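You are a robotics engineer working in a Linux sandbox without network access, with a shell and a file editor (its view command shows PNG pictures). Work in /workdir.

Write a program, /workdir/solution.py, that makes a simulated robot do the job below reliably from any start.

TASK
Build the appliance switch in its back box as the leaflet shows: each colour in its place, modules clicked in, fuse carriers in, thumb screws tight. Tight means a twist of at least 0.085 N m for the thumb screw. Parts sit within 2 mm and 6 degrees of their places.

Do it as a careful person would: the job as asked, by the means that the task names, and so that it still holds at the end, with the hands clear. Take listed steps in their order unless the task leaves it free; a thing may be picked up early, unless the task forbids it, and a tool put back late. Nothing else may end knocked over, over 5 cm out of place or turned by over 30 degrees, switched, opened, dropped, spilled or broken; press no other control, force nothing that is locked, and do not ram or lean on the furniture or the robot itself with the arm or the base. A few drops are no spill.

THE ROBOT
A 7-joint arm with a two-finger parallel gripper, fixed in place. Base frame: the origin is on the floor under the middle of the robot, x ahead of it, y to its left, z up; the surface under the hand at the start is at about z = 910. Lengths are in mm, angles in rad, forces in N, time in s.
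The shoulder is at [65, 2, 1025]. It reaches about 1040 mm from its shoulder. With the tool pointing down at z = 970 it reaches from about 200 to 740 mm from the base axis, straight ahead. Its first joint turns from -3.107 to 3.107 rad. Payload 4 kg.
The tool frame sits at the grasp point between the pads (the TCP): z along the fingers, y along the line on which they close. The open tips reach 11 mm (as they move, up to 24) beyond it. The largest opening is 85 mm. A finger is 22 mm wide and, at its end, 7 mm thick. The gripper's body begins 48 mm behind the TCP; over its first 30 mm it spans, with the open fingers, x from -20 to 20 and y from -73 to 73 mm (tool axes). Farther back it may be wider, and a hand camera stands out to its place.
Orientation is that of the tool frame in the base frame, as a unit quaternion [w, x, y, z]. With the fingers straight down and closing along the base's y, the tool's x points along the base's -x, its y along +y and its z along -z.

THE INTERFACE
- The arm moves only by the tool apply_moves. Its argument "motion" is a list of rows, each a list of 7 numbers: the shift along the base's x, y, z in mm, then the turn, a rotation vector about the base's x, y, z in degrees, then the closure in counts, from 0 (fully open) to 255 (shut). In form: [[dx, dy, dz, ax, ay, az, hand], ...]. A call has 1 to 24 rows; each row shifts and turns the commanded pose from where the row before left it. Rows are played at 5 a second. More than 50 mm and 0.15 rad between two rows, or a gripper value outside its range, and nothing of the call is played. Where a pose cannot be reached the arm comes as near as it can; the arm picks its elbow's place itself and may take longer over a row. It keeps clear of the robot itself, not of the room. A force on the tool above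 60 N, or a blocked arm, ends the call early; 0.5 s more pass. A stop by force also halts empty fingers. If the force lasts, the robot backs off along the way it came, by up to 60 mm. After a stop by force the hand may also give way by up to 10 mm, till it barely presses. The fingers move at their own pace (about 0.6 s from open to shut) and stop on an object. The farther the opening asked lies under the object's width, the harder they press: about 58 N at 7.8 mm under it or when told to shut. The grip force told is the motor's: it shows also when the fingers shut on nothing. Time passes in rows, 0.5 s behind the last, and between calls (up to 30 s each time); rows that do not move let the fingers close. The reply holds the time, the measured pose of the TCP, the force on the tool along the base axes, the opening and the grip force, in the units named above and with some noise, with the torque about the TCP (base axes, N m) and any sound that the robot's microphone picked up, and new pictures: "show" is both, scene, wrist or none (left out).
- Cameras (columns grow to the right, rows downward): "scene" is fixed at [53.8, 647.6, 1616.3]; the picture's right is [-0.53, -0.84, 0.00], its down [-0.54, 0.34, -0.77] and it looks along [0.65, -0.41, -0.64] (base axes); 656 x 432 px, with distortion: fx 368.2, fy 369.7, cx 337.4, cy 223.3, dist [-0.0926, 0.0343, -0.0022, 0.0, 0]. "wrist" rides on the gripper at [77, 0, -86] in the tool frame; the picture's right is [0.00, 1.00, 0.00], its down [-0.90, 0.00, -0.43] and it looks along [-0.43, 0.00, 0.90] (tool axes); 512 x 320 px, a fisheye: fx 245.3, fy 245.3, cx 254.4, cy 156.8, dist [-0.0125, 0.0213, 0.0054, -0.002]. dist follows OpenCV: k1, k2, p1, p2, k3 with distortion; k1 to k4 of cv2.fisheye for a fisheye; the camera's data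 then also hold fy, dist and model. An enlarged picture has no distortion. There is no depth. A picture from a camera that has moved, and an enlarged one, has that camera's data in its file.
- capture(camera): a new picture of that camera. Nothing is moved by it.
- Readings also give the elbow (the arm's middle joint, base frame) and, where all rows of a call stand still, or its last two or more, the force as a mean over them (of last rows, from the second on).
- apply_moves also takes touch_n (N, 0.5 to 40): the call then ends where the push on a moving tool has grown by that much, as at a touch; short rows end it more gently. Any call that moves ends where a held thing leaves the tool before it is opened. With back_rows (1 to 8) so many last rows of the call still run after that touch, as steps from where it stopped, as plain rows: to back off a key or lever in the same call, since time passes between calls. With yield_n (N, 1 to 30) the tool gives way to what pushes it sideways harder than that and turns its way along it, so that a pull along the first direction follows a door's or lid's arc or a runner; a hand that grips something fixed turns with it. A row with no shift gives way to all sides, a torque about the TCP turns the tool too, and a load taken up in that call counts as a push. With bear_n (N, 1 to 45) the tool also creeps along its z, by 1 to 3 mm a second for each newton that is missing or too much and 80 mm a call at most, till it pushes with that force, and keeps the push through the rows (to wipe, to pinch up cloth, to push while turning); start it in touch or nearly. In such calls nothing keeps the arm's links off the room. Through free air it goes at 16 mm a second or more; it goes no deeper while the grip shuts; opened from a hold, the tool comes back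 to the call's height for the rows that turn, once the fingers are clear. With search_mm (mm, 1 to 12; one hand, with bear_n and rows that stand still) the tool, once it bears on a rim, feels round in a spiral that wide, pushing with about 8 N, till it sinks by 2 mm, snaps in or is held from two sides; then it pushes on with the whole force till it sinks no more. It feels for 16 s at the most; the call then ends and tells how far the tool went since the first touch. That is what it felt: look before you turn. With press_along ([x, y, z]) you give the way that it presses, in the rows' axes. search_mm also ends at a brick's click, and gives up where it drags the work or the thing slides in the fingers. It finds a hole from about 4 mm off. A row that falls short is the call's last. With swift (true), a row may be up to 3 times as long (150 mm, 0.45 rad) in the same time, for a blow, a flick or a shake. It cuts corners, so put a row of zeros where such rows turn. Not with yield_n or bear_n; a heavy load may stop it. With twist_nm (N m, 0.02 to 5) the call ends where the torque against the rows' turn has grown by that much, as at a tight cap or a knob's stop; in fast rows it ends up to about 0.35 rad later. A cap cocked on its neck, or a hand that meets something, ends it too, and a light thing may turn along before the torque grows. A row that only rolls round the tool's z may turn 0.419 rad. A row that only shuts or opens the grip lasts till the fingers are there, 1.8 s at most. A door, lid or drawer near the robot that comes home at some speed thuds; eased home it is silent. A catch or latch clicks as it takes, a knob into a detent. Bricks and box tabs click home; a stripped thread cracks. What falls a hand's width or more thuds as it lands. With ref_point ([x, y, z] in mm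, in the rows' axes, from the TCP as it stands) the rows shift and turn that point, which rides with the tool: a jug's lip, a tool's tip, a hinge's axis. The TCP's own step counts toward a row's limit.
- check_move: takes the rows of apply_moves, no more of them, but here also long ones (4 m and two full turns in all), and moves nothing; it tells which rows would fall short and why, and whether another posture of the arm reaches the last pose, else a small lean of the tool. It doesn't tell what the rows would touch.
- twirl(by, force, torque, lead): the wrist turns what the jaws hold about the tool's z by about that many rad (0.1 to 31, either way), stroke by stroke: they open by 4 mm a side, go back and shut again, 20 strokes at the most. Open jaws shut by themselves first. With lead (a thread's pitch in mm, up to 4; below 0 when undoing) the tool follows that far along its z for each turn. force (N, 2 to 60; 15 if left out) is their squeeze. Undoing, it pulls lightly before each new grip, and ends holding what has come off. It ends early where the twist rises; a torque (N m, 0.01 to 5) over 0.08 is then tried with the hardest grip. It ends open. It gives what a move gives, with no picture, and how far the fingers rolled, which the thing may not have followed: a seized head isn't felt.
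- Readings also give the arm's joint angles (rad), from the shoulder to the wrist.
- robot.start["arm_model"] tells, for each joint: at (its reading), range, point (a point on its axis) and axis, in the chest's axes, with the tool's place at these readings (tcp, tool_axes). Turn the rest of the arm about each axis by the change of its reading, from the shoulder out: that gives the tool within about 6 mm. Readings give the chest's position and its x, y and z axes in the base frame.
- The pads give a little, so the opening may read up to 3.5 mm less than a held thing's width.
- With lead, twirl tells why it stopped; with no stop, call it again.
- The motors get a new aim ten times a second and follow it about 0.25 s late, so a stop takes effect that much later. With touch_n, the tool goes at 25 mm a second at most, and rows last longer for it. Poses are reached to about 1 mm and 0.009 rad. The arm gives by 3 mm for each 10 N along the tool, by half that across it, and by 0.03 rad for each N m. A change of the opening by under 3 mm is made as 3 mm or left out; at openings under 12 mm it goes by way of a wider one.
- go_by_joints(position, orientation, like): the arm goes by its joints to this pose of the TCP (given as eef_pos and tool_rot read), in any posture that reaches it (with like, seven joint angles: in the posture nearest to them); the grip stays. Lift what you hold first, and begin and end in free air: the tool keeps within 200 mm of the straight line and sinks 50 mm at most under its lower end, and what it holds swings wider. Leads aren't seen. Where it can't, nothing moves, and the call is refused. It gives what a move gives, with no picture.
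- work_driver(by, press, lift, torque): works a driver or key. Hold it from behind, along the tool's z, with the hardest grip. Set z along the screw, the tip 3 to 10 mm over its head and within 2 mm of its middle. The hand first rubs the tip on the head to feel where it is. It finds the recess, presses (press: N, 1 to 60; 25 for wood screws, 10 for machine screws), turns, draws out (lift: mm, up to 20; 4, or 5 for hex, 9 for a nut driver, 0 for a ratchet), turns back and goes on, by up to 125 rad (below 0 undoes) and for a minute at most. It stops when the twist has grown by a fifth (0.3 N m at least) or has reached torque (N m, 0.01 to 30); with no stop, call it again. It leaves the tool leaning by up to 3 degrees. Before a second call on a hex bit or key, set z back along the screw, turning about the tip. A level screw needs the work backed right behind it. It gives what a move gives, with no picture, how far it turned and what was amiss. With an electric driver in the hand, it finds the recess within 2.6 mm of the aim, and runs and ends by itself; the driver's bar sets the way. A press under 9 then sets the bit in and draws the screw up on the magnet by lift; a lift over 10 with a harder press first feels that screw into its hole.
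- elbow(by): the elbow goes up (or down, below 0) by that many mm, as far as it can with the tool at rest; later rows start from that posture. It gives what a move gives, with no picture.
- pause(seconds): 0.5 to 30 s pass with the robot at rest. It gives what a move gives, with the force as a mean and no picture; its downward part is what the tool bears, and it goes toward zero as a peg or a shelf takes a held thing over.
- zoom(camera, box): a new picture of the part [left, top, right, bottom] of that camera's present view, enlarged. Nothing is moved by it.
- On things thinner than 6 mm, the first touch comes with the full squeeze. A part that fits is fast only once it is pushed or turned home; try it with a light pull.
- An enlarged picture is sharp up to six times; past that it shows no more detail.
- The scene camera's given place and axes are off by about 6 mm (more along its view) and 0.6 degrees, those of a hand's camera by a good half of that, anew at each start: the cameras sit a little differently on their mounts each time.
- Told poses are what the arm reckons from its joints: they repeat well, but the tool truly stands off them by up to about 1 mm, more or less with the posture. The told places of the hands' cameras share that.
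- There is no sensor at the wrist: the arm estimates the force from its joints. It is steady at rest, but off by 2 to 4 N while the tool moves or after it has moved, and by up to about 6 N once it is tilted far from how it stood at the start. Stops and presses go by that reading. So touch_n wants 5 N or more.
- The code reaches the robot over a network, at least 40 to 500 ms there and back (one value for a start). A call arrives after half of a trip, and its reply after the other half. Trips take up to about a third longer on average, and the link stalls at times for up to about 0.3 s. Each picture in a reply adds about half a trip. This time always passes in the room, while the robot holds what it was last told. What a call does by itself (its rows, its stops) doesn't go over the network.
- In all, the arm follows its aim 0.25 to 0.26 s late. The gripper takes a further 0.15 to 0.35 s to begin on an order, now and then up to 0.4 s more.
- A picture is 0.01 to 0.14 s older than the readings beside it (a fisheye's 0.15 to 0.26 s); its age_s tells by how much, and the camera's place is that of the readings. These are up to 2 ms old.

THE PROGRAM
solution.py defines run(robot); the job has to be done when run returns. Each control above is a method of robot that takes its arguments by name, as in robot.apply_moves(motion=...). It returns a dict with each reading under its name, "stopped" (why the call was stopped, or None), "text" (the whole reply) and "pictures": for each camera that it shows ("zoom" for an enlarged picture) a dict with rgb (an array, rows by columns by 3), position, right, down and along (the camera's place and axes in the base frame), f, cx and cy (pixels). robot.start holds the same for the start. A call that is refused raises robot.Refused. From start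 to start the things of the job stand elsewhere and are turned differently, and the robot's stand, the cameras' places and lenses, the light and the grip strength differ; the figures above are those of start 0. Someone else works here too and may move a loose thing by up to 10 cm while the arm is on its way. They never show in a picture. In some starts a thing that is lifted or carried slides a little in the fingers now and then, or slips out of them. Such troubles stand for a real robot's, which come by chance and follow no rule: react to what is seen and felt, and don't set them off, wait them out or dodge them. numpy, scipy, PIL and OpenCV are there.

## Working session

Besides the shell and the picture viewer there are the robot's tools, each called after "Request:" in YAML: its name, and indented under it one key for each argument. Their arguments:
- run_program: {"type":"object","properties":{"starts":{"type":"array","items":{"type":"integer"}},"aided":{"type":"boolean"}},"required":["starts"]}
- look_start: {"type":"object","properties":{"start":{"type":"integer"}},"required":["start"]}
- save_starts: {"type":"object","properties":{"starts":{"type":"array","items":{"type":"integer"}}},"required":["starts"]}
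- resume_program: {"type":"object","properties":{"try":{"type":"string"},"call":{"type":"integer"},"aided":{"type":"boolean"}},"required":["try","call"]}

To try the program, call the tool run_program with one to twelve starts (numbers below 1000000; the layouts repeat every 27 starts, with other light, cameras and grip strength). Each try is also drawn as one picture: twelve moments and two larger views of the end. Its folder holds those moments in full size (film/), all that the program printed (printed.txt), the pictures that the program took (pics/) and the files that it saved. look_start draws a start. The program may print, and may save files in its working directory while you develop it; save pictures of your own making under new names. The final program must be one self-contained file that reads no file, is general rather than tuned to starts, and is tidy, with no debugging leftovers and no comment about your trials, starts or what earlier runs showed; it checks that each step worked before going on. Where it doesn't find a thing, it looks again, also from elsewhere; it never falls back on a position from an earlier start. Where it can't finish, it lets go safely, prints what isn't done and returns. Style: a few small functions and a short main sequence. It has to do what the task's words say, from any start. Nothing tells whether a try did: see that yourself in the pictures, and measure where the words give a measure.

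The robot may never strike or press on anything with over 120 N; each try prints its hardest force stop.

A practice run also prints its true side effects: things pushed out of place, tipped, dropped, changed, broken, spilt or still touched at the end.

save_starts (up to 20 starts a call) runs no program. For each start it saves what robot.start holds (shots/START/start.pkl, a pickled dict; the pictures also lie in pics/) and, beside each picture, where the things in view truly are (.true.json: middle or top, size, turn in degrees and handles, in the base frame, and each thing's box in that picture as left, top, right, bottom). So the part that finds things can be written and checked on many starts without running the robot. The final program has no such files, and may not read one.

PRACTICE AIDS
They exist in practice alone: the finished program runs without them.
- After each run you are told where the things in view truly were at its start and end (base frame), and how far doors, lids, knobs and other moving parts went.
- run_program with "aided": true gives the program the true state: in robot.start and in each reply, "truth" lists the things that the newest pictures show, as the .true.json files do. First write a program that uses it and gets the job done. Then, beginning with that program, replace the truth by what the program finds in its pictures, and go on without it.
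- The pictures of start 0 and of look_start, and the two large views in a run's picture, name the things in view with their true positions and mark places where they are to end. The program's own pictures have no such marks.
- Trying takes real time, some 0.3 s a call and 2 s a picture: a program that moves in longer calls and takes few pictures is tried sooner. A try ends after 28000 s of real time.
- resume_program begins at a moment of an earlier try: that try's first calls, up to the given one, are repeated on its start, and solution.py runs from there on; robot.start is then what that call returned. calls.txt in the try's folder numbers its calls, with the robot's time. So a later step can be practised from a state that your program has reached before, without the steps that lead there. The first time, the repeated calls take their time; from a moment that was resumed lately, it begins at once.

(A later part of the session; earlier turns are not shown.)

```bash
cd /workdir; cat /tmp/endc.py; awk -F'[][ ]' '$2>=405 && $2<=730' runs/027_start48/log.txt | grep -v "\]    \." | cut -c1-220 | head -120
```

```text
from dev import *
for R in sorted(glob.glob('/workdir/runs/'+sys.argv[1]+'_*')):
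    R=os.path.basename(R); C=calls(R); T=[r['truth'] for _,_,_,r in C if r.get('truth')][-1]
    tw=[(r['stopped'] or '')[:90] for _,n,_,r in C if n=='twirl']
    print(R[-2:],'tilts',[(t['name'][:6],round(t['tilt'])) for t in T if t.get('tilt',0)>1.5],'n',len(T),'twirls',len(tw))
print([r['text'] for _,n,_,r in C if n=='twirl'][-1][:900])
print([t for t in T if 'screw' in t['name']])
[408 933s] screw gripped 14.1 [-0.07  0.4   0.41 -0.21 -0.14 -0.29]
[409 982s] twirled 0 [  0.11   0.14   2.21   1.14  -0.56 176.58]
[410 1040s] twirled 0 [  0.18   0.26   4.01   1.18   0.33 173.43]
[412 1099s] twirled 0 [  0.28  -0.13   1.21   1.68   1.6  170.03]
[413 1120s] twirled 1 [ 0.4   0.21  1.11 -0.55  1.55 12.59]
[414 1132s] twirled 2 [ 0.4   0.21  1.01 -0.55  1.55 14.77]
[419 1141s] pressed 0.29
[422 1144s] plan thumb screw [(0, 40, 10.1), (62, 40, 6.5), (62, 2, 1.7), (14, 2, 2.3)] 345
[424 1152s]   seen thumb screw [267.7 122.8   6.9] up [ 0.  1. -0.] m 0.49 s 0.68 
[426 1156s] take thumb screw 3.5 left 0.91 [0.38 0.18 0.81 0.21 0.05 0.27]
[428 1160s] TROUBLE the thumb screw slipped out of the fingers 
[431 1166s] rummage thumb screw 0.02 [-31.37 -36.68  51.36]
[433 1168s] rummage thumb screw 0.0 [-113.23  -92.41   -2.15]
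[435 1171s]   seen fuse carrier [-165.8  115.9   10.9] up [ 0. -0.  1.] m 0.76 s 0.76 ([0.12, -0.01], 0.56)
[435 1171s]   seen fuse carrier [ 19.6 181.1  11.3] up [0. 0. 1.] m 0.69 s 0.69 ([0.15, 0.0], 0.75)
[435 1171s]   seen fuse carrier [165.6  47.2  11.3] up [0. 0. 1.] m 0.73 s 0.73 ([0.13, 0.01], 0.45)
[437 1174s]   seen fuse carrier [-167.6  118.2   10.8] up [0. 0. 1.] m 0.74 s 0.79 ([0.12, -0.01], 0.56)
[437 1174s]   seen fuse carrier [ 18.9 184.3  11.5] up [0. 0. 1.] m 0.69 s 0.79 ([0.15, 0.0], 0.75)
[437 1174s]   seen fuse carrier [-225.2 -105.2   11.8] up [-0.  0.  1.] m 0.72 s 0.71 ([0.11, -0.01], 0.36)
[439 1178s]   seen fuse carrier [-166.6  119.6   11. ] up [0. 0. 1.] m 0.74 s 0.77 ([0.12, -0.01], 0.56)
[439 1178s]   seen fuse carrier [-225.7 -104.8   11.7] up [0. 0. 1.] m 0.71 s 0.66 ([0.11, -0.01], 0.36)
[441 1181s]   seen fuse carrier [-225.5 -103.1   11.7] up [0. 0. 1.] m 0.70 s 0.67 ([0.11, -0.01], 0.36)
[445 1187s]   seen fuse carrier [-166.   117.5   11.9] up [-0. -0.  1.] m 0.71 s 0.69 ([0.0, 0.03], 0.02)
[445 1187s]   seen fuse carrier [ 20.9 182.9  11.6] up [ 0. -0.  1.] m 0.76 s 0.73 ([0.15, 0.0], 0.75)
[447 1190s]   seen fuse carrier [-165.8  116.5   11.8] up [-0.  0.  1.] m 0.70 s 0.68 ([0.07, 0.0], 0.22)
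[447 1190s]   seen fuse carrier [ 20.2 181.9  11.5] up [ 0. -0.  1.] m 0.73 s 0.60 ([0.15, 0.0], 0.75)
[449 1194s]   seen fuse carrier [ 20.7 180.8  11.5] up [ 0. -0.  1.] m 0.73 s 0.80 ([0.15, 0.0], 0.75)
[449 1194s]   seen fuse carrier [167.1  46.3  11.3] up [0. 0. 1.] m 0.62 s 0.78 ([0.13, 0.01], 0.45)
[449 1194s]   new thumb screw [268.  123.6   7. ] up [-0.  1.  0.] m 0.61 s 0.53 
[451 1198s]   seen fuse carrier [-166.7  117.6   11.8] up [0. 0. 1.] m 0.78 s 0.82 ([0.06, 0.04], 0.06)
[453 1203s]   seen thumb screw [267.5 123.2   7. ] up [-0.  1.  0.] m 0.54 s 0.57 
[455 1207s]   seen fuse carrier [-166.8  117.6   11.7] up [-0.  0.  1.] m 0.63 s 0.81 ([0.21, 0.01], 0.47)
[455 1207s] plan thumb screw [(0, 40, 9.6), (51, 40, 6.5), (51, 2, 1.7), (14, 2, 2.3)] 296
[457 1214s]   seen thumb screw [267.4 123.4   7. ] up [-0.  1.  0.] m 0.54 s 0.71 
[459 1219s] take thumb screw 3.5 left 0.81 [ 0.32 -0.51  0.54  0.03 -0.12 -0.04]
[461 1222s] TROUBLE the thumb screw slipped out of the fingers 
[465 1231s] rummage thumb screw 0.06 [-19.36  41.91  50.95]
[467 1233s] rummage thumb screw 0.07 [-19.21  41.34  50.86]
[469 1236s]   seen fuse carrier [-166.5  115.3   11.5] up [0. 0. 1.] m 0.74 s 0.75 ([0.21, 0.01], 0.47)
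[469 1236s]   seen fuse carrier [ 18.8 181.5  11.5] up [0. 0. 1.] m 0.69 s 0.70 ([0.15, 0.0], 0.75)
[469 1236s]   seen fuse carrier [165.3  47.8  11.2] up [0. 0. 1.] m 0.73 s 0.74 ([0.13, 0.01], 0.45)
[471 1239s]   seen fuse carrier [-166.4  117.9   11.4] up [0. 0. 1.] m 0.74 s 0.78 ([0.21, 0.01], 0.47)
[471 1239s]   seen fuse carrier [ 20.1 184.   11.6] up [0. 0. 1.] m 0.69 s 0.80 ([0.15, 0.0], 0.75)
[471 1239s]   seen fuse carrier [-224.7 -104.8   11.6] up [-0.  0.  1.] m 0.71 s 0.71 ([0.11, -0.01], 0.36)
[473 1242s]   seen fuse carrier [-167.3  119.2   11.4] up [0. 0. 1.] m 0.73 s 0.78 ([0.21, 0.01], 0.47)
[473 1242s]   seen fuse carrier [-225.8 -104.5   11.6] up [0. 0. 1.] m 0.71 s 0.65 ([0.11, -0.01], 0.36)
[475 1246s]   seen fuse carrier [-224.9 -103.    11.6] up [0. 0. 1.] m 0.70 s 0.66 ([0.11, -0.01], 0.36)
[479 1252s]   seen fuse carrier [-166.1  117.5   11.9] up [-0. -0.  1.] m 0.70 s 0.68 ([-0.0, -0.0], 0.02)
[479 1252s]   seen fuse carrier [ 20.7 183.3  11.7] up [ 0. -0.  1.] m 0.76 s 0.74 ([0.15, 0.0], 0.75)
[481 1256s]   seen fuse carrier [-165.2  116.5   11.8] up [-0.  0.  1.] m 0.72 s 0.70 ([0.06, 0.01], 0.22)
[481 1256s]   seen fuse carrier [ 20.6 181.7  11.7] up [ 0. -0.  1.] m 0.73 s 0.61 ([0.15, 0.0], 0.75)
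[483 1259s]   seen fuse carrier [ 20.7 180.4  11.6] up [ 0. -0.  1.] m 0.74 s 0.79 ([0.15, 0.0], 0.75)
[483 1259s]   seen fuse carrier [166.7  46.2  11.3] up [0. 0. 1.] m 0.60 s 0.79 ([0.13, 0.01], 0.45)
[483 1259s]   new thumb screw [269.8 123.8   7. ] up [-0.  1.  0.] m 0.62 s 0.51 
[485 1263s]   seen fuse carrier [-166.3  118.    11.8] up [0. 0. 1.] m 0.77 s 0.79 ([0.04, -0.0], 0.06)
[487 1268s]   seen thumb screw [269.6 124.    7. ] up [-0.  1.  0.] m 0.56 s 0.58 
[489 1272s]   seen fuse carrier [-166.4  117.4   11.7] up [-0.  0.  1.] m 0.62 s 0.81 ([0.2, -0.0], 0.47)
[489 1272s] plan thumb screw [(0, 40, 9.5), (51, 40, 6.5), (51, 2, 1.7), (14, 2, 2.3)] 322
[491 1280s]   seen thumb screw [270.  123.8   7.1] up [-0.  1.  0.] m 0.52 s 0.69 
[493 1286s] take thumb screw 3.5 left 0.21 [0.08 0.1  0.16 0.08 0.17 0.05]
[495 1288s] TROUBLE the move was stopped: stopped in row 3: the held thing left the tool; the commanded pose is now the measured one 
[498 1295s] rummage thumb screw 0.01 [ 3.52 46.63 58.33]
[500 1297s] rummage thumb screw 0.01 [-30.58  34.94  56.77]
[502 1300s]   seen fuse carrier [-165.7  116.3   11.5] up [0. 0. 1.] m 0.74 s 0.74 ([0.2, -0.0], 0.47)
[502 1300s]   seen fuse carrier [ 19.7 182.   11.6] up [ 0. -0.  1.] m 0.68 s 0.69 ([0.15, 0.0], 0.75)
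[502 1300s]   seen fuse carrier [166.2  48.2  11.2] up [0. 0. 1.] m 0.74 s 0.75 ([0.13, 0.01], 0.45)
[504 1303s]   seen fuse carrier [-167.2  118.    11.3] up [0. 0. 1.] m 0.73 s 0.78 ([0.2, -0.0], 0.47)
[504 1303s]   seen fuse carrier [ 19.1 184.   11.8] up [0. 0. 1.] m 0.69 s 0.79 ([0.15, 0.0], 0.75)
[504 1303s]   seen fuse carrier [-225.4 -104.8   11.6] up [-0.  0.  1.] m 0.72 s 0.74 ([0.11, -0.01], 0.36)
[506 1306s]   seen fuse carrier [-167.1  119.3   11.4] up [0. 0. 1.] m 0.73 s 0.77 ([0.2, -0.0], 0.47)
[506 1306s]   seen fuse carrier [-225.8 -104.6   11.6] up [0. 0. 1.] m 0.71 s 0.63 ([0.11, -0.01], 0.36)
[508 1310s]   seen fuse carrier [-224.9 -103.4   11.6] up [0. 0. 1.] m 0.70 s 0.66 ([0.11, -0.01], 0.36)
[512 1316s]   seen fuse carrier [-165.7  117.3   11.9] up [-0.  0.  1.] m 0.70 s 0.69 ([-0.0, 0.01], 0.02)
[512 1316s]   seen fuse carrier [ 20.9 182.6  11.8] up [ 0. -0.  1.] m 0.75 s 0.73 ([0.15, 0.0], 0.75)
[514 1319s]   seen fuse carrier [-165.4  117.2   11.8] up [-0.  0.  1.] m 0.72 s 0.68 ([0.06, 0.01], 0.21)
[514 1319s]   seen fuse carrier [ 20.4 182.3  11.9] up [ 0. -0.  1.] m 0.74 s 0.62 ([0.15, 0.0], 0.75)
[516 1322s]   seen fuse carrier [ 21.  180.8  11.8] up [ 0. -0.  1.] m 0.74 s 0.80 ([0.15, 0.0], 0.75)
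[516 1322s]   seen fuse carrier [167.2  46.5  11.3] up [0. 0. 1.] m 0.61 s 0.78 ([0.13, 0.01], 0.45)
[516 1322s]   new thumb screw [271.2 123.6   7. ] up [-0.  1. -0.] m 0.62 s 0.54 
[518 1327s]   seen fuse carrier [-166.9  117.9   11.8] up [0. 0. 1.] m 0.73 s 0.82 ([0.05, 0.03], 0.05)
[520 1332s]   seen thumb screw [270.6 123.5   7. ] up [-0.  1. -0.] m 0.55 s 0.57 
[522 1337s]   seen fuse carrier [-166.3  117.6   11.7] up [0. 0. 1.] m 0.60 s 0.80 ([0.2, 0.0], 0.47)
[522 1337s] plan thumb screw [(0, 40, 9.6), (62, 40, 6.5), (62, 2, 1.7), (14, 2, 2.3)] 291
[524 1345s]   seen thumb screw [270.9 123.2   7. ] up [-0.  1.  0.] m 0.52 s 0.70 
[526 1350s] take thumb screw 3.5 left 0.74 [-0.47 -0.13  0.55 -0.04 -0.06  0.06]
[528 1353s] TROUBLE the thumb screw slipped out of the fingers 
[531 1359s] rummage thumb screw 0.02 [-19.03  36.45  51.21]
[533 1361s] rummage thumb screw 0.01 [-30.3  -43.34  57.44]
[535 1364s]   seen fuse carrier [-166.9  115.8   11.5] up [0. 0. 1.] m 0.73 s 0.75 ([0.2, 0.0], 0.47)
[535 1364s]   seen fuse carrier [ 18.5 182.1  11.8] up [ 0. -0.  1.] m 0.68 s 0.69 ([0.15, 0.0], 0.75)
[535 1364s]   seen fuse carrier [165.5  48.8  11.2] up [0. 0. 1.] m 0.74 s 0.75 ([0.13, 0.01], 0.45)
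[537 1367s]   seen fuse carrier [-167.1  118.1   11.3] up [0. 0. 1.] m 0.73 s 0.77 ([0.2, 0.0], 0.47)
[537 1367s]   seen fuse carrier [ 19.2 183.8  12. ] up [0. 0. 1.] m 0.70 s 0.79 ([0.15, 0.0], 0.75)
[537 1367s]   seen fuse carrier [-225.3 -104.8   11.6] up [-0.  0.  1.] m 0.71 s 0.71 ([0.11, -0.01], 0.36)
[539 1371s]   seen fuse carrier [-167.3  119.9   11.4] up [0. 0. 1.] m 0.73 s 0.77 ([0.2, 0.0], 0.47)
[539 1371s]   seen fuse carrier [-225.8 -104.4   11.5] up [0. 0. 1.] m 0.72 s 0.64 ([0.11, -0.01], 0.36)
[541 1374s]   seen fuse carrier [-225.5 -103.1   11.5] up [0. 0. 1.] m 0.68 s 0.65 ([0.11, -0.01], 0.36)
[545 1380s]   seen fuse carrier [-166.   118.    11.5] up [0. 0. 1.] m 0.68 s 0.59 ([0.2, 0.0], 0.47)
[545 1380s]   seen fuse carrier [ 20.3 183.1  12. ] up [ 0. -0.  1.] m 0.75 s 0.73 ([0.15, 0.0], 0.75)
[547 1383s]   seen fuse carrier [-166.   117.5   11.4] up [0. 0. 1.] m 0.72 s 0.69 ([0.2, 0.0], 0.47)
[547 1383s]   seen fuse carrier [ 20.3 182.7  12. ] up [ 0. -0.  1.] m 0.73 s 0.61 ([0.15, 0.0], 0.75)
[549 1387s]   seen fuse carrier [ 20.7 180.6  12. ] up [ 0. -0.  1.] m 0.72 s 0.80 ([0.15, 0.0], 0.75)
[549 1387s]   seen fuse carrier [166.8  46.2  11.3] up [0. 0. 1.] m 0.59 s 0.78 ([0.13, 0.01], 0.45)
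[549 1387s]   new thumb screw [270.3 124.4   7. ] up [-0.  1. -0.] m 0.61 s 0.50 
[551 1391s]   seen thumb screw [269.7 123.6   7. ] up [-0.  1. -0.] m 0.55 s 0.59 
[551 1391s] plan thumb screw [(0, 40, 9.6), (62, 40, 6.5), (62, 2, 1.7), (14, 2, 2.3)] 296
[553 1399s]   seen thumb screw [270.1 123.8   7. ] up [-0.  1.  0.] m 0.52 s 0.70 
[555 1404s] take thumb screw 3.5 left 0.7 [ 0.63 -0.05 -0.29  0.11 -0.01 -0.03]
[557 1408s] TROUBLE the thumb screw slipped out of the fingers 
[561 1416s] rummage thumb screw 0.07 [-110.53 -105.48   -2.42]
[563 1418s] rummage thumb screw 0.04 [-19.23  42.12  51.34]
[565 1421s]   seen fuse carrier [-166.4  116.    11.2] up [0. 0. 1.] m 0.74 s 0.75 ([0.2, 0.0], 0.47)
[565 1421s]   seen fuse carrier [ 18.9 181.7  12. ] up [ 0. -0.  1.] m 0.68 s 0.68 ([0.15, 0.0], 0.75)
[565 1421s]   seen fuse carrier [165.9  48.8  11.2] up [0. 0. 1.] m 0.73 s 0.76 ([0.13, 0.01], 0.45)
[567 1425s]   seen fuse carrier [-167.3  118.1   11.1] up [0. 0. 1.] m 0.74 s 0.78 ([0.2, 0.0], 0.47)
[567 1425s]   seen fuse carrier [ 19.1 183.1  12.1] up [ 0. -0.  1.] m 0.69 s 0.79 ([0.15, 0.0], 0.75)
[567 1425s]   seen fuse carrier [-225.7 -105.    11.5] up [-0.  0.  1.] m 0.72 s 0.74 ([0.11, -0.01], 0.36)
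[569 1428s]   seen fuse carrier [-167.2  119.4   11.2] up [0. 0. 1.] m 0.73 s 0.78 ([0.2, 0.0], 0.47)
[569 1428s]   seen fuse carrier [-225.6 -104.4   11.5] up [0. 0. 1.] m 0.72 s 0.64 ([0.11, -0.01], 0.36)
[571 1431s]   seen fuse carrier [-225.  -103.4   11.5] up [0. 0. 1.] m 0.71 s 0.63 ([0.11, -0.01], 0.36)
```

```bash
cd /workdir; cat src/d_arm.py src/e_kinds.py src/h_plan.py
```

```text
# ---------------------------------------------------------------- the arm

SHOULDER, UPPER_ARM, FOREARM, HAND = np.array([60, 0, 1025.]), 420.7, 314.3, 309.5
JOINT_LOW = np.array([-2.4, -0.65, -1, 0.3, -2.0, 0.35, -2.8])
JOINT_HIGH = np.array([2.4, 1.45, 1, 2.42, 2.0, 1.98, 2.8])


def joints_for(T):
    """Joint angles with the elbow upright, for one tool pose or a stack of them."""
    d = T[..., :3, 3] - HAND * T[..., :3, 2] - SHOULDER
    bend = np.arccos(np.clip(((d * d).sum(-1) - UPPER_ARM ** 2 - FOREARM ** 2) / (2 * UPPER_ARM * FOREARM), -1, 1))
    pan = np.arctan2(d[..., 1], d[..., 0])
    lean = np.arctan2(np.hypot(d[..., 0], d[..., 1]), d[..., 2]) - np.arctan2(
        FOREARM * np.sin(bend), UPPER_ARM + FOREARM * np.cos(bend))
    forearm = Rotation.from_euler("ZY", np.c_[pan.ravel(), np.ravel(lean + bend)]).inv().as_matrix()
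    M = forearm.reshape(*pan.shape, 3, 3) @ (T[..., :3, :3] * [-1, -1, 1])
    return np.stack([pan, lean, 0 * pan, bend, -np.arctan2(M[..., 1, 2], M[..., 0, 2]),
                     np.arccos(np.clip(M[..., 2, 2], -1, 1)), -np.arctan2(M[..., 2, 1], -M[..., 2, 0])], -1)


def elbow_for(q):
    return shift(SHOULDER) @ turn(Z, np.degrees(q[0])) @ turn(Y, np.degrees(q[1])) @ shift(UPPER_ARM * Z) @ turn(
        Y, np.degrees(q[3]))


def pose_for(q):
    roll, bend, spin = np.degrees(q[4:])
    return elbow_for(q) @ shift(FOREARM * Z) @ turn(Z, -roll) @ turn(Y, bend) @ turn(Z, 180 - spin) @ shift(HAND * Z)


def home(point):
    """The pose drawn in toward the robot from a point, with the camera on the far side."""
    return pose_for([np.radians(heading(point - SHOULDER)), -0.25, 0, 1.9, 0, 0.9, 0])


def leeway(T):
    """How far (rad) the arm stays inside its working range at these tool poses."""
    q = joints_for(T)
    return np.minimum(q - JOINT_LOW, JOINT_HIGH - q).min(-1)


def tip_reach(opening):
    """How far the finger tips stand beyond the TCP."""
    return min(24.0, np.sqrt(57.15 ** 2 - (opening / 2 - 4.9) ** 2) - 32.2)


@lru_cache(None)
def fingers(shut, wide):
    """The cuboids that the fingers sweep between two openings."""
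    tip = tip_reach(shut)
    return np.array([cuboid((-x, x), (side * shut / 2, side * (wide / 2 + y)), (tip - 60, tip - back))
                     for side in (-1, 1) for x, y, back in ((11, 7, 0), (11, 10, 8), (20, 14, 34), (13, 33, 41))])


PALM = np.array([cuboid((-20, 20), (-73, 73), (-112, -48)), cuboid((-42, 42), (-42, 42), (-150, -70)),
                 cuboid((-50, 50), (-50, 50), (-360, -135)), cuboid((30, 85), (-48, 48), (-187, -133)),
                 cuboid((20, 97), (-22, 22), (-135, -68))])


def body(T, load):
    """The cuboids of the forearm, the palm and the load (given in the tool frame) at a tool pose."""
    forearm = elbow_for(joints_for(T)) @ cuboid((-48, 48), (-58, 58), (-50, FOREARM + 15))
    return np.vstack([forearm[None], T @ PALM, T @ load])


def glide(start, goal):
    """Rows along a straight line, over which the wrist's joints turn evenly."""
    a, b = joints_for(start), joints_for(goal)
    distance, angle = apart(start, goal)
    n = int(max(distance / 47, angle / 8.2)) + 1
    while True:
        rows = [pose(pose_for(a + (b - a) * t)[:3, :3], start[:3, 3] + (goal - start)[:3, 3] * t)
                for t in np.linspace(0, 1, n + 1)]
        if max(apart(*pair)[1] for pair in zip(rows, rows[1:])) < 8.3:
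            return rows[1:]
        n += 1 + n // 10


class Arm:
    """The robot's controls in terms of poses. T is the measured pose of the tool, aim the commanded one."""

    def __init__(self, robot):
        self.robot = robot
        self.read(robot.start)
        self.asked, self.lens = min(self.opening, 85), robot.start["pictures"]["wrist"]
        self.camera, wood = inv(self.T) @ camera_pose(self.lens), wood_colour(np.float32(self.lens["rgb"] / 255))
        self.gains = WOOD * wood[1] / wood

    def read(self, reply):
        self.reply, self.opening = reply, reply["opening"]
        self.T = self.aim = pose(Rotation.from_quat(np.roll(reply["tool_rot"], -1)).as_matrix(), reply["eef_pos"])
        note(self)  # dev
        return reply["stopped"]

    def play(self, poses, **options):
        """Goes through the poses, one a row. Tells why it stopped early, if it did."""
        rows = [[*(T - last)[:3, 3], *untwist(T @ inv(last))[3:], round(255 - 3 * self.asked)]
                for last, T in zip([self.aim] + poses, poses)]
        for i in range(0, len(rows), 24):
            if self.read(self.robot.apply_moves(motion=np.array(rows[i:i + 24]).tolist(), **options)):
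                return self.reply["stopped"]
        if "bear_n" not in options and max(apart(self.T, poses[-1])) < 2.5:
            self.aim = between(poses[-1], self.T, 0.35)

    def move(self, poses):
        if self.play(poses):
            raise Trouble(f"the move was stopped: {self.reply['stopped']}")

    def slide(self, goal, step=20):
        self.move(line(self.aim, goal, step))

    def feel(self, goal, force=6):
        """Goes straight toward the goal until it touches something. Gives the way that is left."""
        self.play(line(self.aim, goal, 20), touch_n=force)
        return apart(self.T, goal)[0]

    def bear(self, force, rows, **options):
        """Pushes straight down. Tells whether something was heard to snap in."""
        self.play([self.aim] * rows, bear_n=force, press_along=[0, 0, -1], **options)
        return "snap" in self.reply["text"]

    def wiggle(self, force, radius):
        """Pushes down while the tool goes round its place in a widening circle."""
        rows = [shift(radius * min(1, k / 8) * turn(Z, 45 * k)[:3, 0]) @ self.aim for k in range(1, 17)]
        self.play(rows + [self.aim] * 2, bear_n=force, press_along=[0, 0, -1])

    def grip(self, opening):
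        self.asked = min(max(opening, 0), 85)
        self.play([self.aim])

    def unwind(self):
        """Spins the hand to the middle of its range."""
        for _ in range(2):
            self.slide(self.aim @ turn(Z, np.degrees(self.reply["joint angles"][6]) * 0.9))

    def straighten(self):
        """Brings the elbow upright again where it has drifted aside. To be done in free air."""
        upright = joints_for(self.T)
        if abs(self.reply["joint angles"] - upright).max() > 0.6:
            with suppress(self.robot.Refused):
                self.read(self.robot.go_by_joints(
                    position=self.reply["eef_pos"], orientation=self.reply["tool_rot"], like=upright.tolist()))

    def view(self, point, radius):
        """An enlarged wrist picture that shows a ball around the point."""
        v, size = carry(inv(self.T @ self.camera), point), np.array(self.lens["rgb"].shape[1::-1])
        middle = [self.lens["cx"], self.lens["cy"]] + self.lens["f"] * np.arctan2(norm(v[:2]), v[2]) * unit(v[:2])
        half = int(np.clip(self.lens["f"] * np.arctan2(radius, norm(v)), 44, size.min() / 2))
        middle = np.clip(middle, half, size - half).astype(int)
        picture = self.robot.zoom(camera="wrist", box=np.r_[middle - half, middle + half].tolist())["pictures"]["zoom"]
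        hand = np.vstack([fingers(round(self.opening) - 1, round(self.opening) + 2), PALM[:2]])
        return View(picture, self.T @ self.camera, self.T @ hand, self.gains)


# ---------------------------------------------------------------- the parts

@dataclass(frozen=True, eq=False)
class Grasp:
    T: np.ndarray  # the tool's pose in the part's frame
    width: float
    cost: float


@dataclass(frozen=True, eq=False)
class Kind:
    name: str
    shape: Shape
    rests: tuple  # the ways in which it can lie, each with the period of its turn about the vertical
    steady: int  # how many of those it may be put down in
    grasps: list  # to move it about
    finals: list  # to put it into its seat
    host: Shape  # what it goes into
    entry: float  # how far above its seat it meets the host
    push: float = 0
    proud: float = 0  # how far above its seat it is let go
    period: int = 360  # the turn that leaves it the same in its seat


@dataclass(eq=False)
class Part:
    kind: Kind
    T: np.ndarray
    seated: bool = False
    sure: bool = False  # whether it has been seen from close by
    fallen: bool = False  # whether it lies anyhow, on or against other things
    faults: int = 0  # how often it could not be fitted
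    felt: float = 0  # how far above its seat it was last felt

    @property
    def middle(self):
        return carry(self.T, self.kind.shape.middle)

    @property
    def cuboids(self):
        return self.T @ self.kind.shape.cuboids


SLANTS = (-60, -45, -32, -18, 0, 18, 32, 45, 60)


def grasps(point, across, width, way=-Z, tilts=(0,), cost=0):
    """Grasps that close along across, and come in along way with the fingers' leading corners to the point."""
    found = []
    for tilt, y in product(tilts, (across, -across)):
        z = carry(turn(across, tilt), way)
        side = z - (z @ way) * way
        found.append(Grasp(aimed(point + 11 * (side - norm(side) * way) - tip_reach(width) * z, z, y), width, cost))
    return found


def all_round(centre, across, width, reach, cost=0, tilts=SLANTS):
    """Grasps that come in over each side of a part, and reach so far beyond its centre."""
    return [grasp for way in (X, Y, Z, -X, -Y, -Z) if not way @ across
            for grasp in grasps(centre + reach * way, across, width, way, tilts, cost)]


def edgeways(centre, across, width, reach):
    """Grasps that come in over the edges of a part, by which it can be rolled onto its next side."""
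    ways = [carry(turn(across, angle), np.roll(across, 1)) for angle in range(45, 360, 90)]
    return [grasp for way in ways for grasp in grasps(centre + reach * way, across, width, way, (-13, 0, 13), 1)]


def module(name, shape):
    top = shape.corners[:, 2].max()
    return Kind(name, shape, ((turn(Y, -84.3), 360), (SAME, 180), (turn(X, 81.5), 360), (turn(Y, 180), 180)), 2,
                all_round(Z, Y, 42, 8) + all_round(Z, X, 26, 8, 0.3) + all_round((top - 22) / 2 * Z, Z, top + 22, 7, 1.5)
                + grasps(Z + 7 * X, Y, 42, -X, SLANTS[3:6], 1.5) + edgeways(Z, Y, 42, 4)
                + [g for y in (-10, 0, 10) for g in grasps(y * Y + 6 * Z, X, 21, -Z, SLANTS[1:-1], 2)],
                grasps(3 * Z, Y, 32), FRAME, entry=22, push=40)


MODULES, FUSES = module("module", MODULE), module("fuse module", FUSE)
LABELS = {RED: "OVEN", BLUE: "FRIDGE", GREEN: "WASHER", YELLOW: "HOOD"}
SWITCHES = {paint: module(f"{name} switch", SWITCH)
            for paint, name in ((RED, "red"), (BLUE, "blue"), (GREEN, "green"), (YELLOW, "yellow"))}
FRAMES = Kind("grid frame", FRAME, ((SAME, 180),), 1,
              [g for x, width in ((-14, 33), (0, 61), (14, 33)) for g in grasps(x * X + 1.5 * Z, X, width, -Z, SLANTS)]
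              + [g for x in (-50, -25, 0, 25, 50) for g in grasps(x * X + 1.5 * Z, Y, 52.6, -Z, SLANTS, abs(x) / 50)],
              grasps(1.5 * Z, X, 61, -Z, SLANTS[3:6]), BOX, entry=7.6, push=10, period=180)
PLATE_GRASPS = [g for y in (-ROW_Y, ROW_Y) for g in grasps(np.array([14, y, 2.5]), X, 33.4)]
PLATES = Kind("face plate", PLATE, ((SAME, 180),), 1,
              [g for y in (-ROW_Y, ROW_Y) for g in grasps(np.array([14, y, 1.5]), X, 33.4, -Z, (-18, 18), 1)],
              PLATE_GRASPS, BOX, entry=17.5, proud=11.5)
SCREWS = Kind("thumb screw", SCREW, ((turn(X, 90), 360), (turn(X, 180), 1)), 1,
              [g for z, across, width, tilts, cost in ((29.5, X, 14, (-45, -22, 0, 22), 0), (21, X, 14, (0,), 1),
                                                       (38, X, 14, (0,), 1), (17.5, Z, 35, SLANTS, 1.5),
                                                       (0, X, 3.5, (0,), 2), (4.5, X, 3.5, (-45, 45), 2))
               for g in grasps(z * Z - 5.4 * Y, across, width, -Y, tilts, cost)],
              grasps(29.5 * Z - 5.4 * Y, X, 14, -Y, (45, 60)), PLATE, entry=15.4, proud=4.4, period=20)
ON_RAIL = turn(X, 105), 360  # the rest of a screw whose shank lies on a grid frame
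CARRIERS = Kind("fuse carrier", CARRIER, ((SAME, 180), (turn(Y, 90), 90), (turn(Y, -90), 0)), 3,
                [g for across, width, cost in ((X, 12, 0), (Y, 24, 0), (Z, 24, 0.5))
                 for g in all_round(12 * Z, across, width, 4, cost)
                 + all_round(12 * Z, across, width, -np.array([1.5, 7.5, 7.5]), 1.5, SLANTS[3:6])]
                + edgeways(12 * Z, Y, 24, -3.5) + edgeways(12 * Z, X, 12, -3.5),
                grasps(15 * Z, Y, 24) + grasps(15 * Z, X, 12), FUSE, entry=12, push=25, period=180)
BOXES = Kind("back box", BOX, (), 0, [], [], None, 0)

LEVEL = 49.5  # of the grid frames' top
STEPS = ([(FRAMES, shift(0, y, LEVEL - 8)) for y in (ROW_Y, -ROW_Y)]
         + [(SWITCHES[paint], shift(x, y, LEVEL))
            for paint, x, y in ((RED, -42, ROW_Y), (BLUE, 14, ROW_Y), (GREEN, -42, -ROW_Y), (YELLOW, 14, -ROW_Y))]
         + [(FUSES, shift(x, y, LEVEL)) for y in (ROW_Y, -ROW_Y) for x in (-14, 42)]
         + [(PLATES, shift(0, 0, LEVEL))]
         + [(SCREWS, shift(x, 0, LEVEL - 7.4)) for x in (-SCREW_X, SCREW_X)]
         + [(CARRIERS, shift(x, y, LEVEL + 2)) for y in (ROW_Y, -ROW_Y) for x in (-14, 42)])


def laid(shape, R, point):
    """The shape turned by R, with its middle over the point and its underside level with it."""
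    T = R @ shift(-shape.middle)
    return shift(point - carry(T, shape.corners)[:, 2].min() * Z) @ T
# ---------------------------------------------------------------- planning

def resting_places(cell, part, near, *rests):
    """Poses for the part, in its steady rests and these, at a few roomy places in easy reach, well back from the edge."""
    things, shape, places = cell.things(part), part.kind.shape, []
    points = carry(cell.bench, [(x, y, 0) for x in range(-380, 341, 20) for y in range(-40, 201, 20)])
    merits = np.array([gap(shift(point)[None] @ cuboid((-1, 1), (-1, 1), (0, 40)), things, min(shape.radius + 35, 70))
                       - max(abs(norm((point - SHOULDER)[:2]) - 450), 70) / 4 - norm(point - near) / 40
                       - max(0, 50 - carry(inv(cell.bench), point)[1]) / 3
                       for point in points])
    rests += tuple(rest for rest, _ in part.kind.rests[:part.kind.steady])
    turns = [turn(Z, angle) @ rest for rest in rests for angle in range(0, 360, 30)]
    while len(places) < 5 * len(turns) and merits.max() > -40:
        spot = points[merits.argmax()]
        merits[norm(points - spot, axis=1) < 55] = -np.inf
        places += [T for T in (laid(shape, R, spot) for R in turns) if gap(T @ shape.cuboids, things) > 12]
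    return places


def rides(screw, frame):
    """Whether the one is a screw that lies across the other, a grid frame."""
    return screw.kind is SCREWS and frame.kind is FRAMES and gap(raised(screw.cuboids, -7), frame.cuboids) < -1.5


def beneath(cell, part):
    return [frame for frame in cell.loose if rides(part, frame)]


def clearance(cell, part, tool, width):
    """How much room the hand has around the part, just clear of it, and on its way in."""
    tips, obstacles = tool @ fingers(width, width + 5), cell.obstacles(part, *beneath(cell, part))
    if lowest(tips) < cell.bench[2, 3] + 0.3:
        return 0
    return min(gap(tips, obstacles[1:]), *(gap(body(T, NOTHING), obstacles) - 2 for T in (tool, backed(tool, HOVER))))


def way_out(cell, part, grasp):
    """Rows that take the gripped part up, sliding and turning it out first where something overhangs it; or None."""
    things, tool = cell.things(part, *beneath(cell, part)), part.T @ grasp.T
    cuboids = np.vstack([grown(part.cuboids, -1.5), tool @ fingers(grasp.width, grasp.width)])
    plate = np.vstack([NOTHING, *(other.cuboids for other in cell.loose if other.kind is PLATES and other is not part)])
    snug = min(0, gap(cuboids, things) - 0.1)
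    slides = sorted(product((0, 20, 40, 60), (0, -15, 15, -30, 30), range(0, 360, 30)), key=lambda s: s[0] + 2 * abs(s[1]))
    for obstacles, (length, spin, angle) in product((np.vstack([things, grown(plate, 6)]), things), slides):
        moves = [shift(part.middle + 2 * Z + share * length * turn(Z, angle)[:3, 0]) @ turn(Z, share * spin) @ shift(-part.middle)
                 for share in (0.25, 0.5, 0.75, 1)]
        lifts, margin = [raised(moves[-1], z) for z in (6, 12, 18, 28, 43)], min((length + abs(spin)) / 5, 4)
        if (all(gap(M @ cuboids, obstacles) > margin for M in lifts[1:])
                and all(gap(M @ cuboids, obstacles) > snug for M in moves + lifts[:1])
                and leeway(np.array(moves + lifts) @ tool).min() > 0):
            return [M @ tool for M in (moves + lifts if margin else lifts)]
    if all(gap(raised(cuboids, z), plate) > 0 for z in (12, 20, 28)):
        return line(tool, raised(tool, 45), 8)


def effort(tools):
    """The cost of tool poses by their tilt and their reach."""
    spare = np.minimum.reduce([leeway(T) for T in (tools, backed(tools, HOVER), raised(tools, 45))])
    return np.where((spare > 0.02) & (tools[..., 2, 2] < -0.3), 2 + tools[..., 2, 2] + 3 * (0.25 - spare).clip(0), np.inf)


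def skewed(cell, part):
    """The best free grasps that are a little askew, aside or shallow, for where the hand cannot meet a part squarely."""
    found, skews = [], ((0, 0), (-13, 0), (13, 0), (0, -13), (0, 13))
    for grasp, (spin, tilt), aside in product(part.kind.grasps, skews, (0, -6, 6)):
        tool, tip, width = part.T @ grasp.T, tip_reach(grasp.width) - 5, grasp.width + 2 * bool(spin or tilt)
        T = backed(tool @ shift(aside, 0, tip) @ turn(tool[2, :3] * spin + X * tilt), tip)
        for lift in (0, 1.5, 3, 4.5):
            if T[2, 2] < -0.3 and clearance(cell, part, raised(T, lift), width) > 1:
                cost = grasp.cost + 2 + lift + np.count_nonzero((spin, tilt, aside))
                found.append(Grasp(inv(part.T) @ raised(T, lift), width, cost))
                break
    return sorted(found, key=lambda grasp: grasp.cost + effort(part.T @ grasp.T))[:80]


def equal_poses(part):
    """The poses that describe a part equally well: a screw is round, and its grasps take its y to point up."""
    if part.kind is not SCREWS:
        return [part.T]
    level = heading(part.T[2, 1::-1] * (1, -1))
    return [part.T @ turn(Z, level + spin) for spin in range(0, 360 if abs(part.T[2, 2]) > 0.8 else 1, 40)]


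def plan(cell, part, seat=None):
    """The first hop of a part toward its seat, or else to a free place some way off; or None."""
    kind = part.kind
    seats = [] if seat is None else [raised(seat @ turn(Z, angle), kind.proud + 1) for angle in range(0, 360, kind.period)]
    for awkward in (False, True):  # the second round allows skewed grasps, and laying it down as it lies
        places = [T for T in resting_places(cell, part, part.middle, *[pose(part.T[:3, :3])] * awkward)
                  if seats or norm((T - part.T)[:3, 3]) > 80]
        for part.T in equal_poses(part):
            hop = first_hop(cell, part, seats, places, kind.finals + kind.grasps + (skewed(cell, part) if awkward else []))
            if hop and way_out(cell, part, hop[0]):
                return hop


def first_hop(cell, part, seats, places, choices):
    """Finds the cheapest way through a graph whose nodes are poses and grasps. Gives its first grasp,
    the pose to put the part in, and whether that is the last."""
    poses = np.array([part.T, *seats, *places])
    costs = effort(poses[:, None] @ np.array([grasp.T for grasp in choices])) + [grasp.cost for grasp in choices]
    costs[1:len(seats) + 1, len(part.kind.finals):] = np.inf
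    if beneath(cell, part):  # the frame is in the way of all but the shank
        costs[0, [grasp.width > 6 for grasp in choices]] = np.inf
    unchecked, n = np.ones(costs.shape, bool), len(poses)
    while n > 1:
        rows, columns = np.nonzero(np.isfinite(costs))
        graph = csr_matrix((costs[rows, columns], (rows, columns + n)), (n + len(choices),) * 2)
        totals, before = csgraph.dijkstra(graph, False, 0, True)
        path = [1 + totals[1:len(seats) + 1 if seats else n].argmin()]
        if np.isinf(totals[path[0]]):
            break
        while path[0]:
            path.insert(0, before[path[0]])
        edges = [(min(pair), max(pair) - n) for pair in zip(path, path[1:])]
        if not any(unchecked[edge] for edge in edges):
            log('plan', part.kind.name, [(int(p), int(g), round(float(costs[p, g]), 1)) for p, g in edges], (~unchecked).sum())  # dev
            return choices[path[1] - n], poses[path[2]], len(path) == 3
        for p, g in filter(unchecked.__getitem__, edges):
            room = clearance(cell, part, poses[p] @ choices[g].T, choices[g].width)
            costs[p, g], unchecked[p, g] = costs[p, g] + 5 / room if room > 0.7 else np.inf, False
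```

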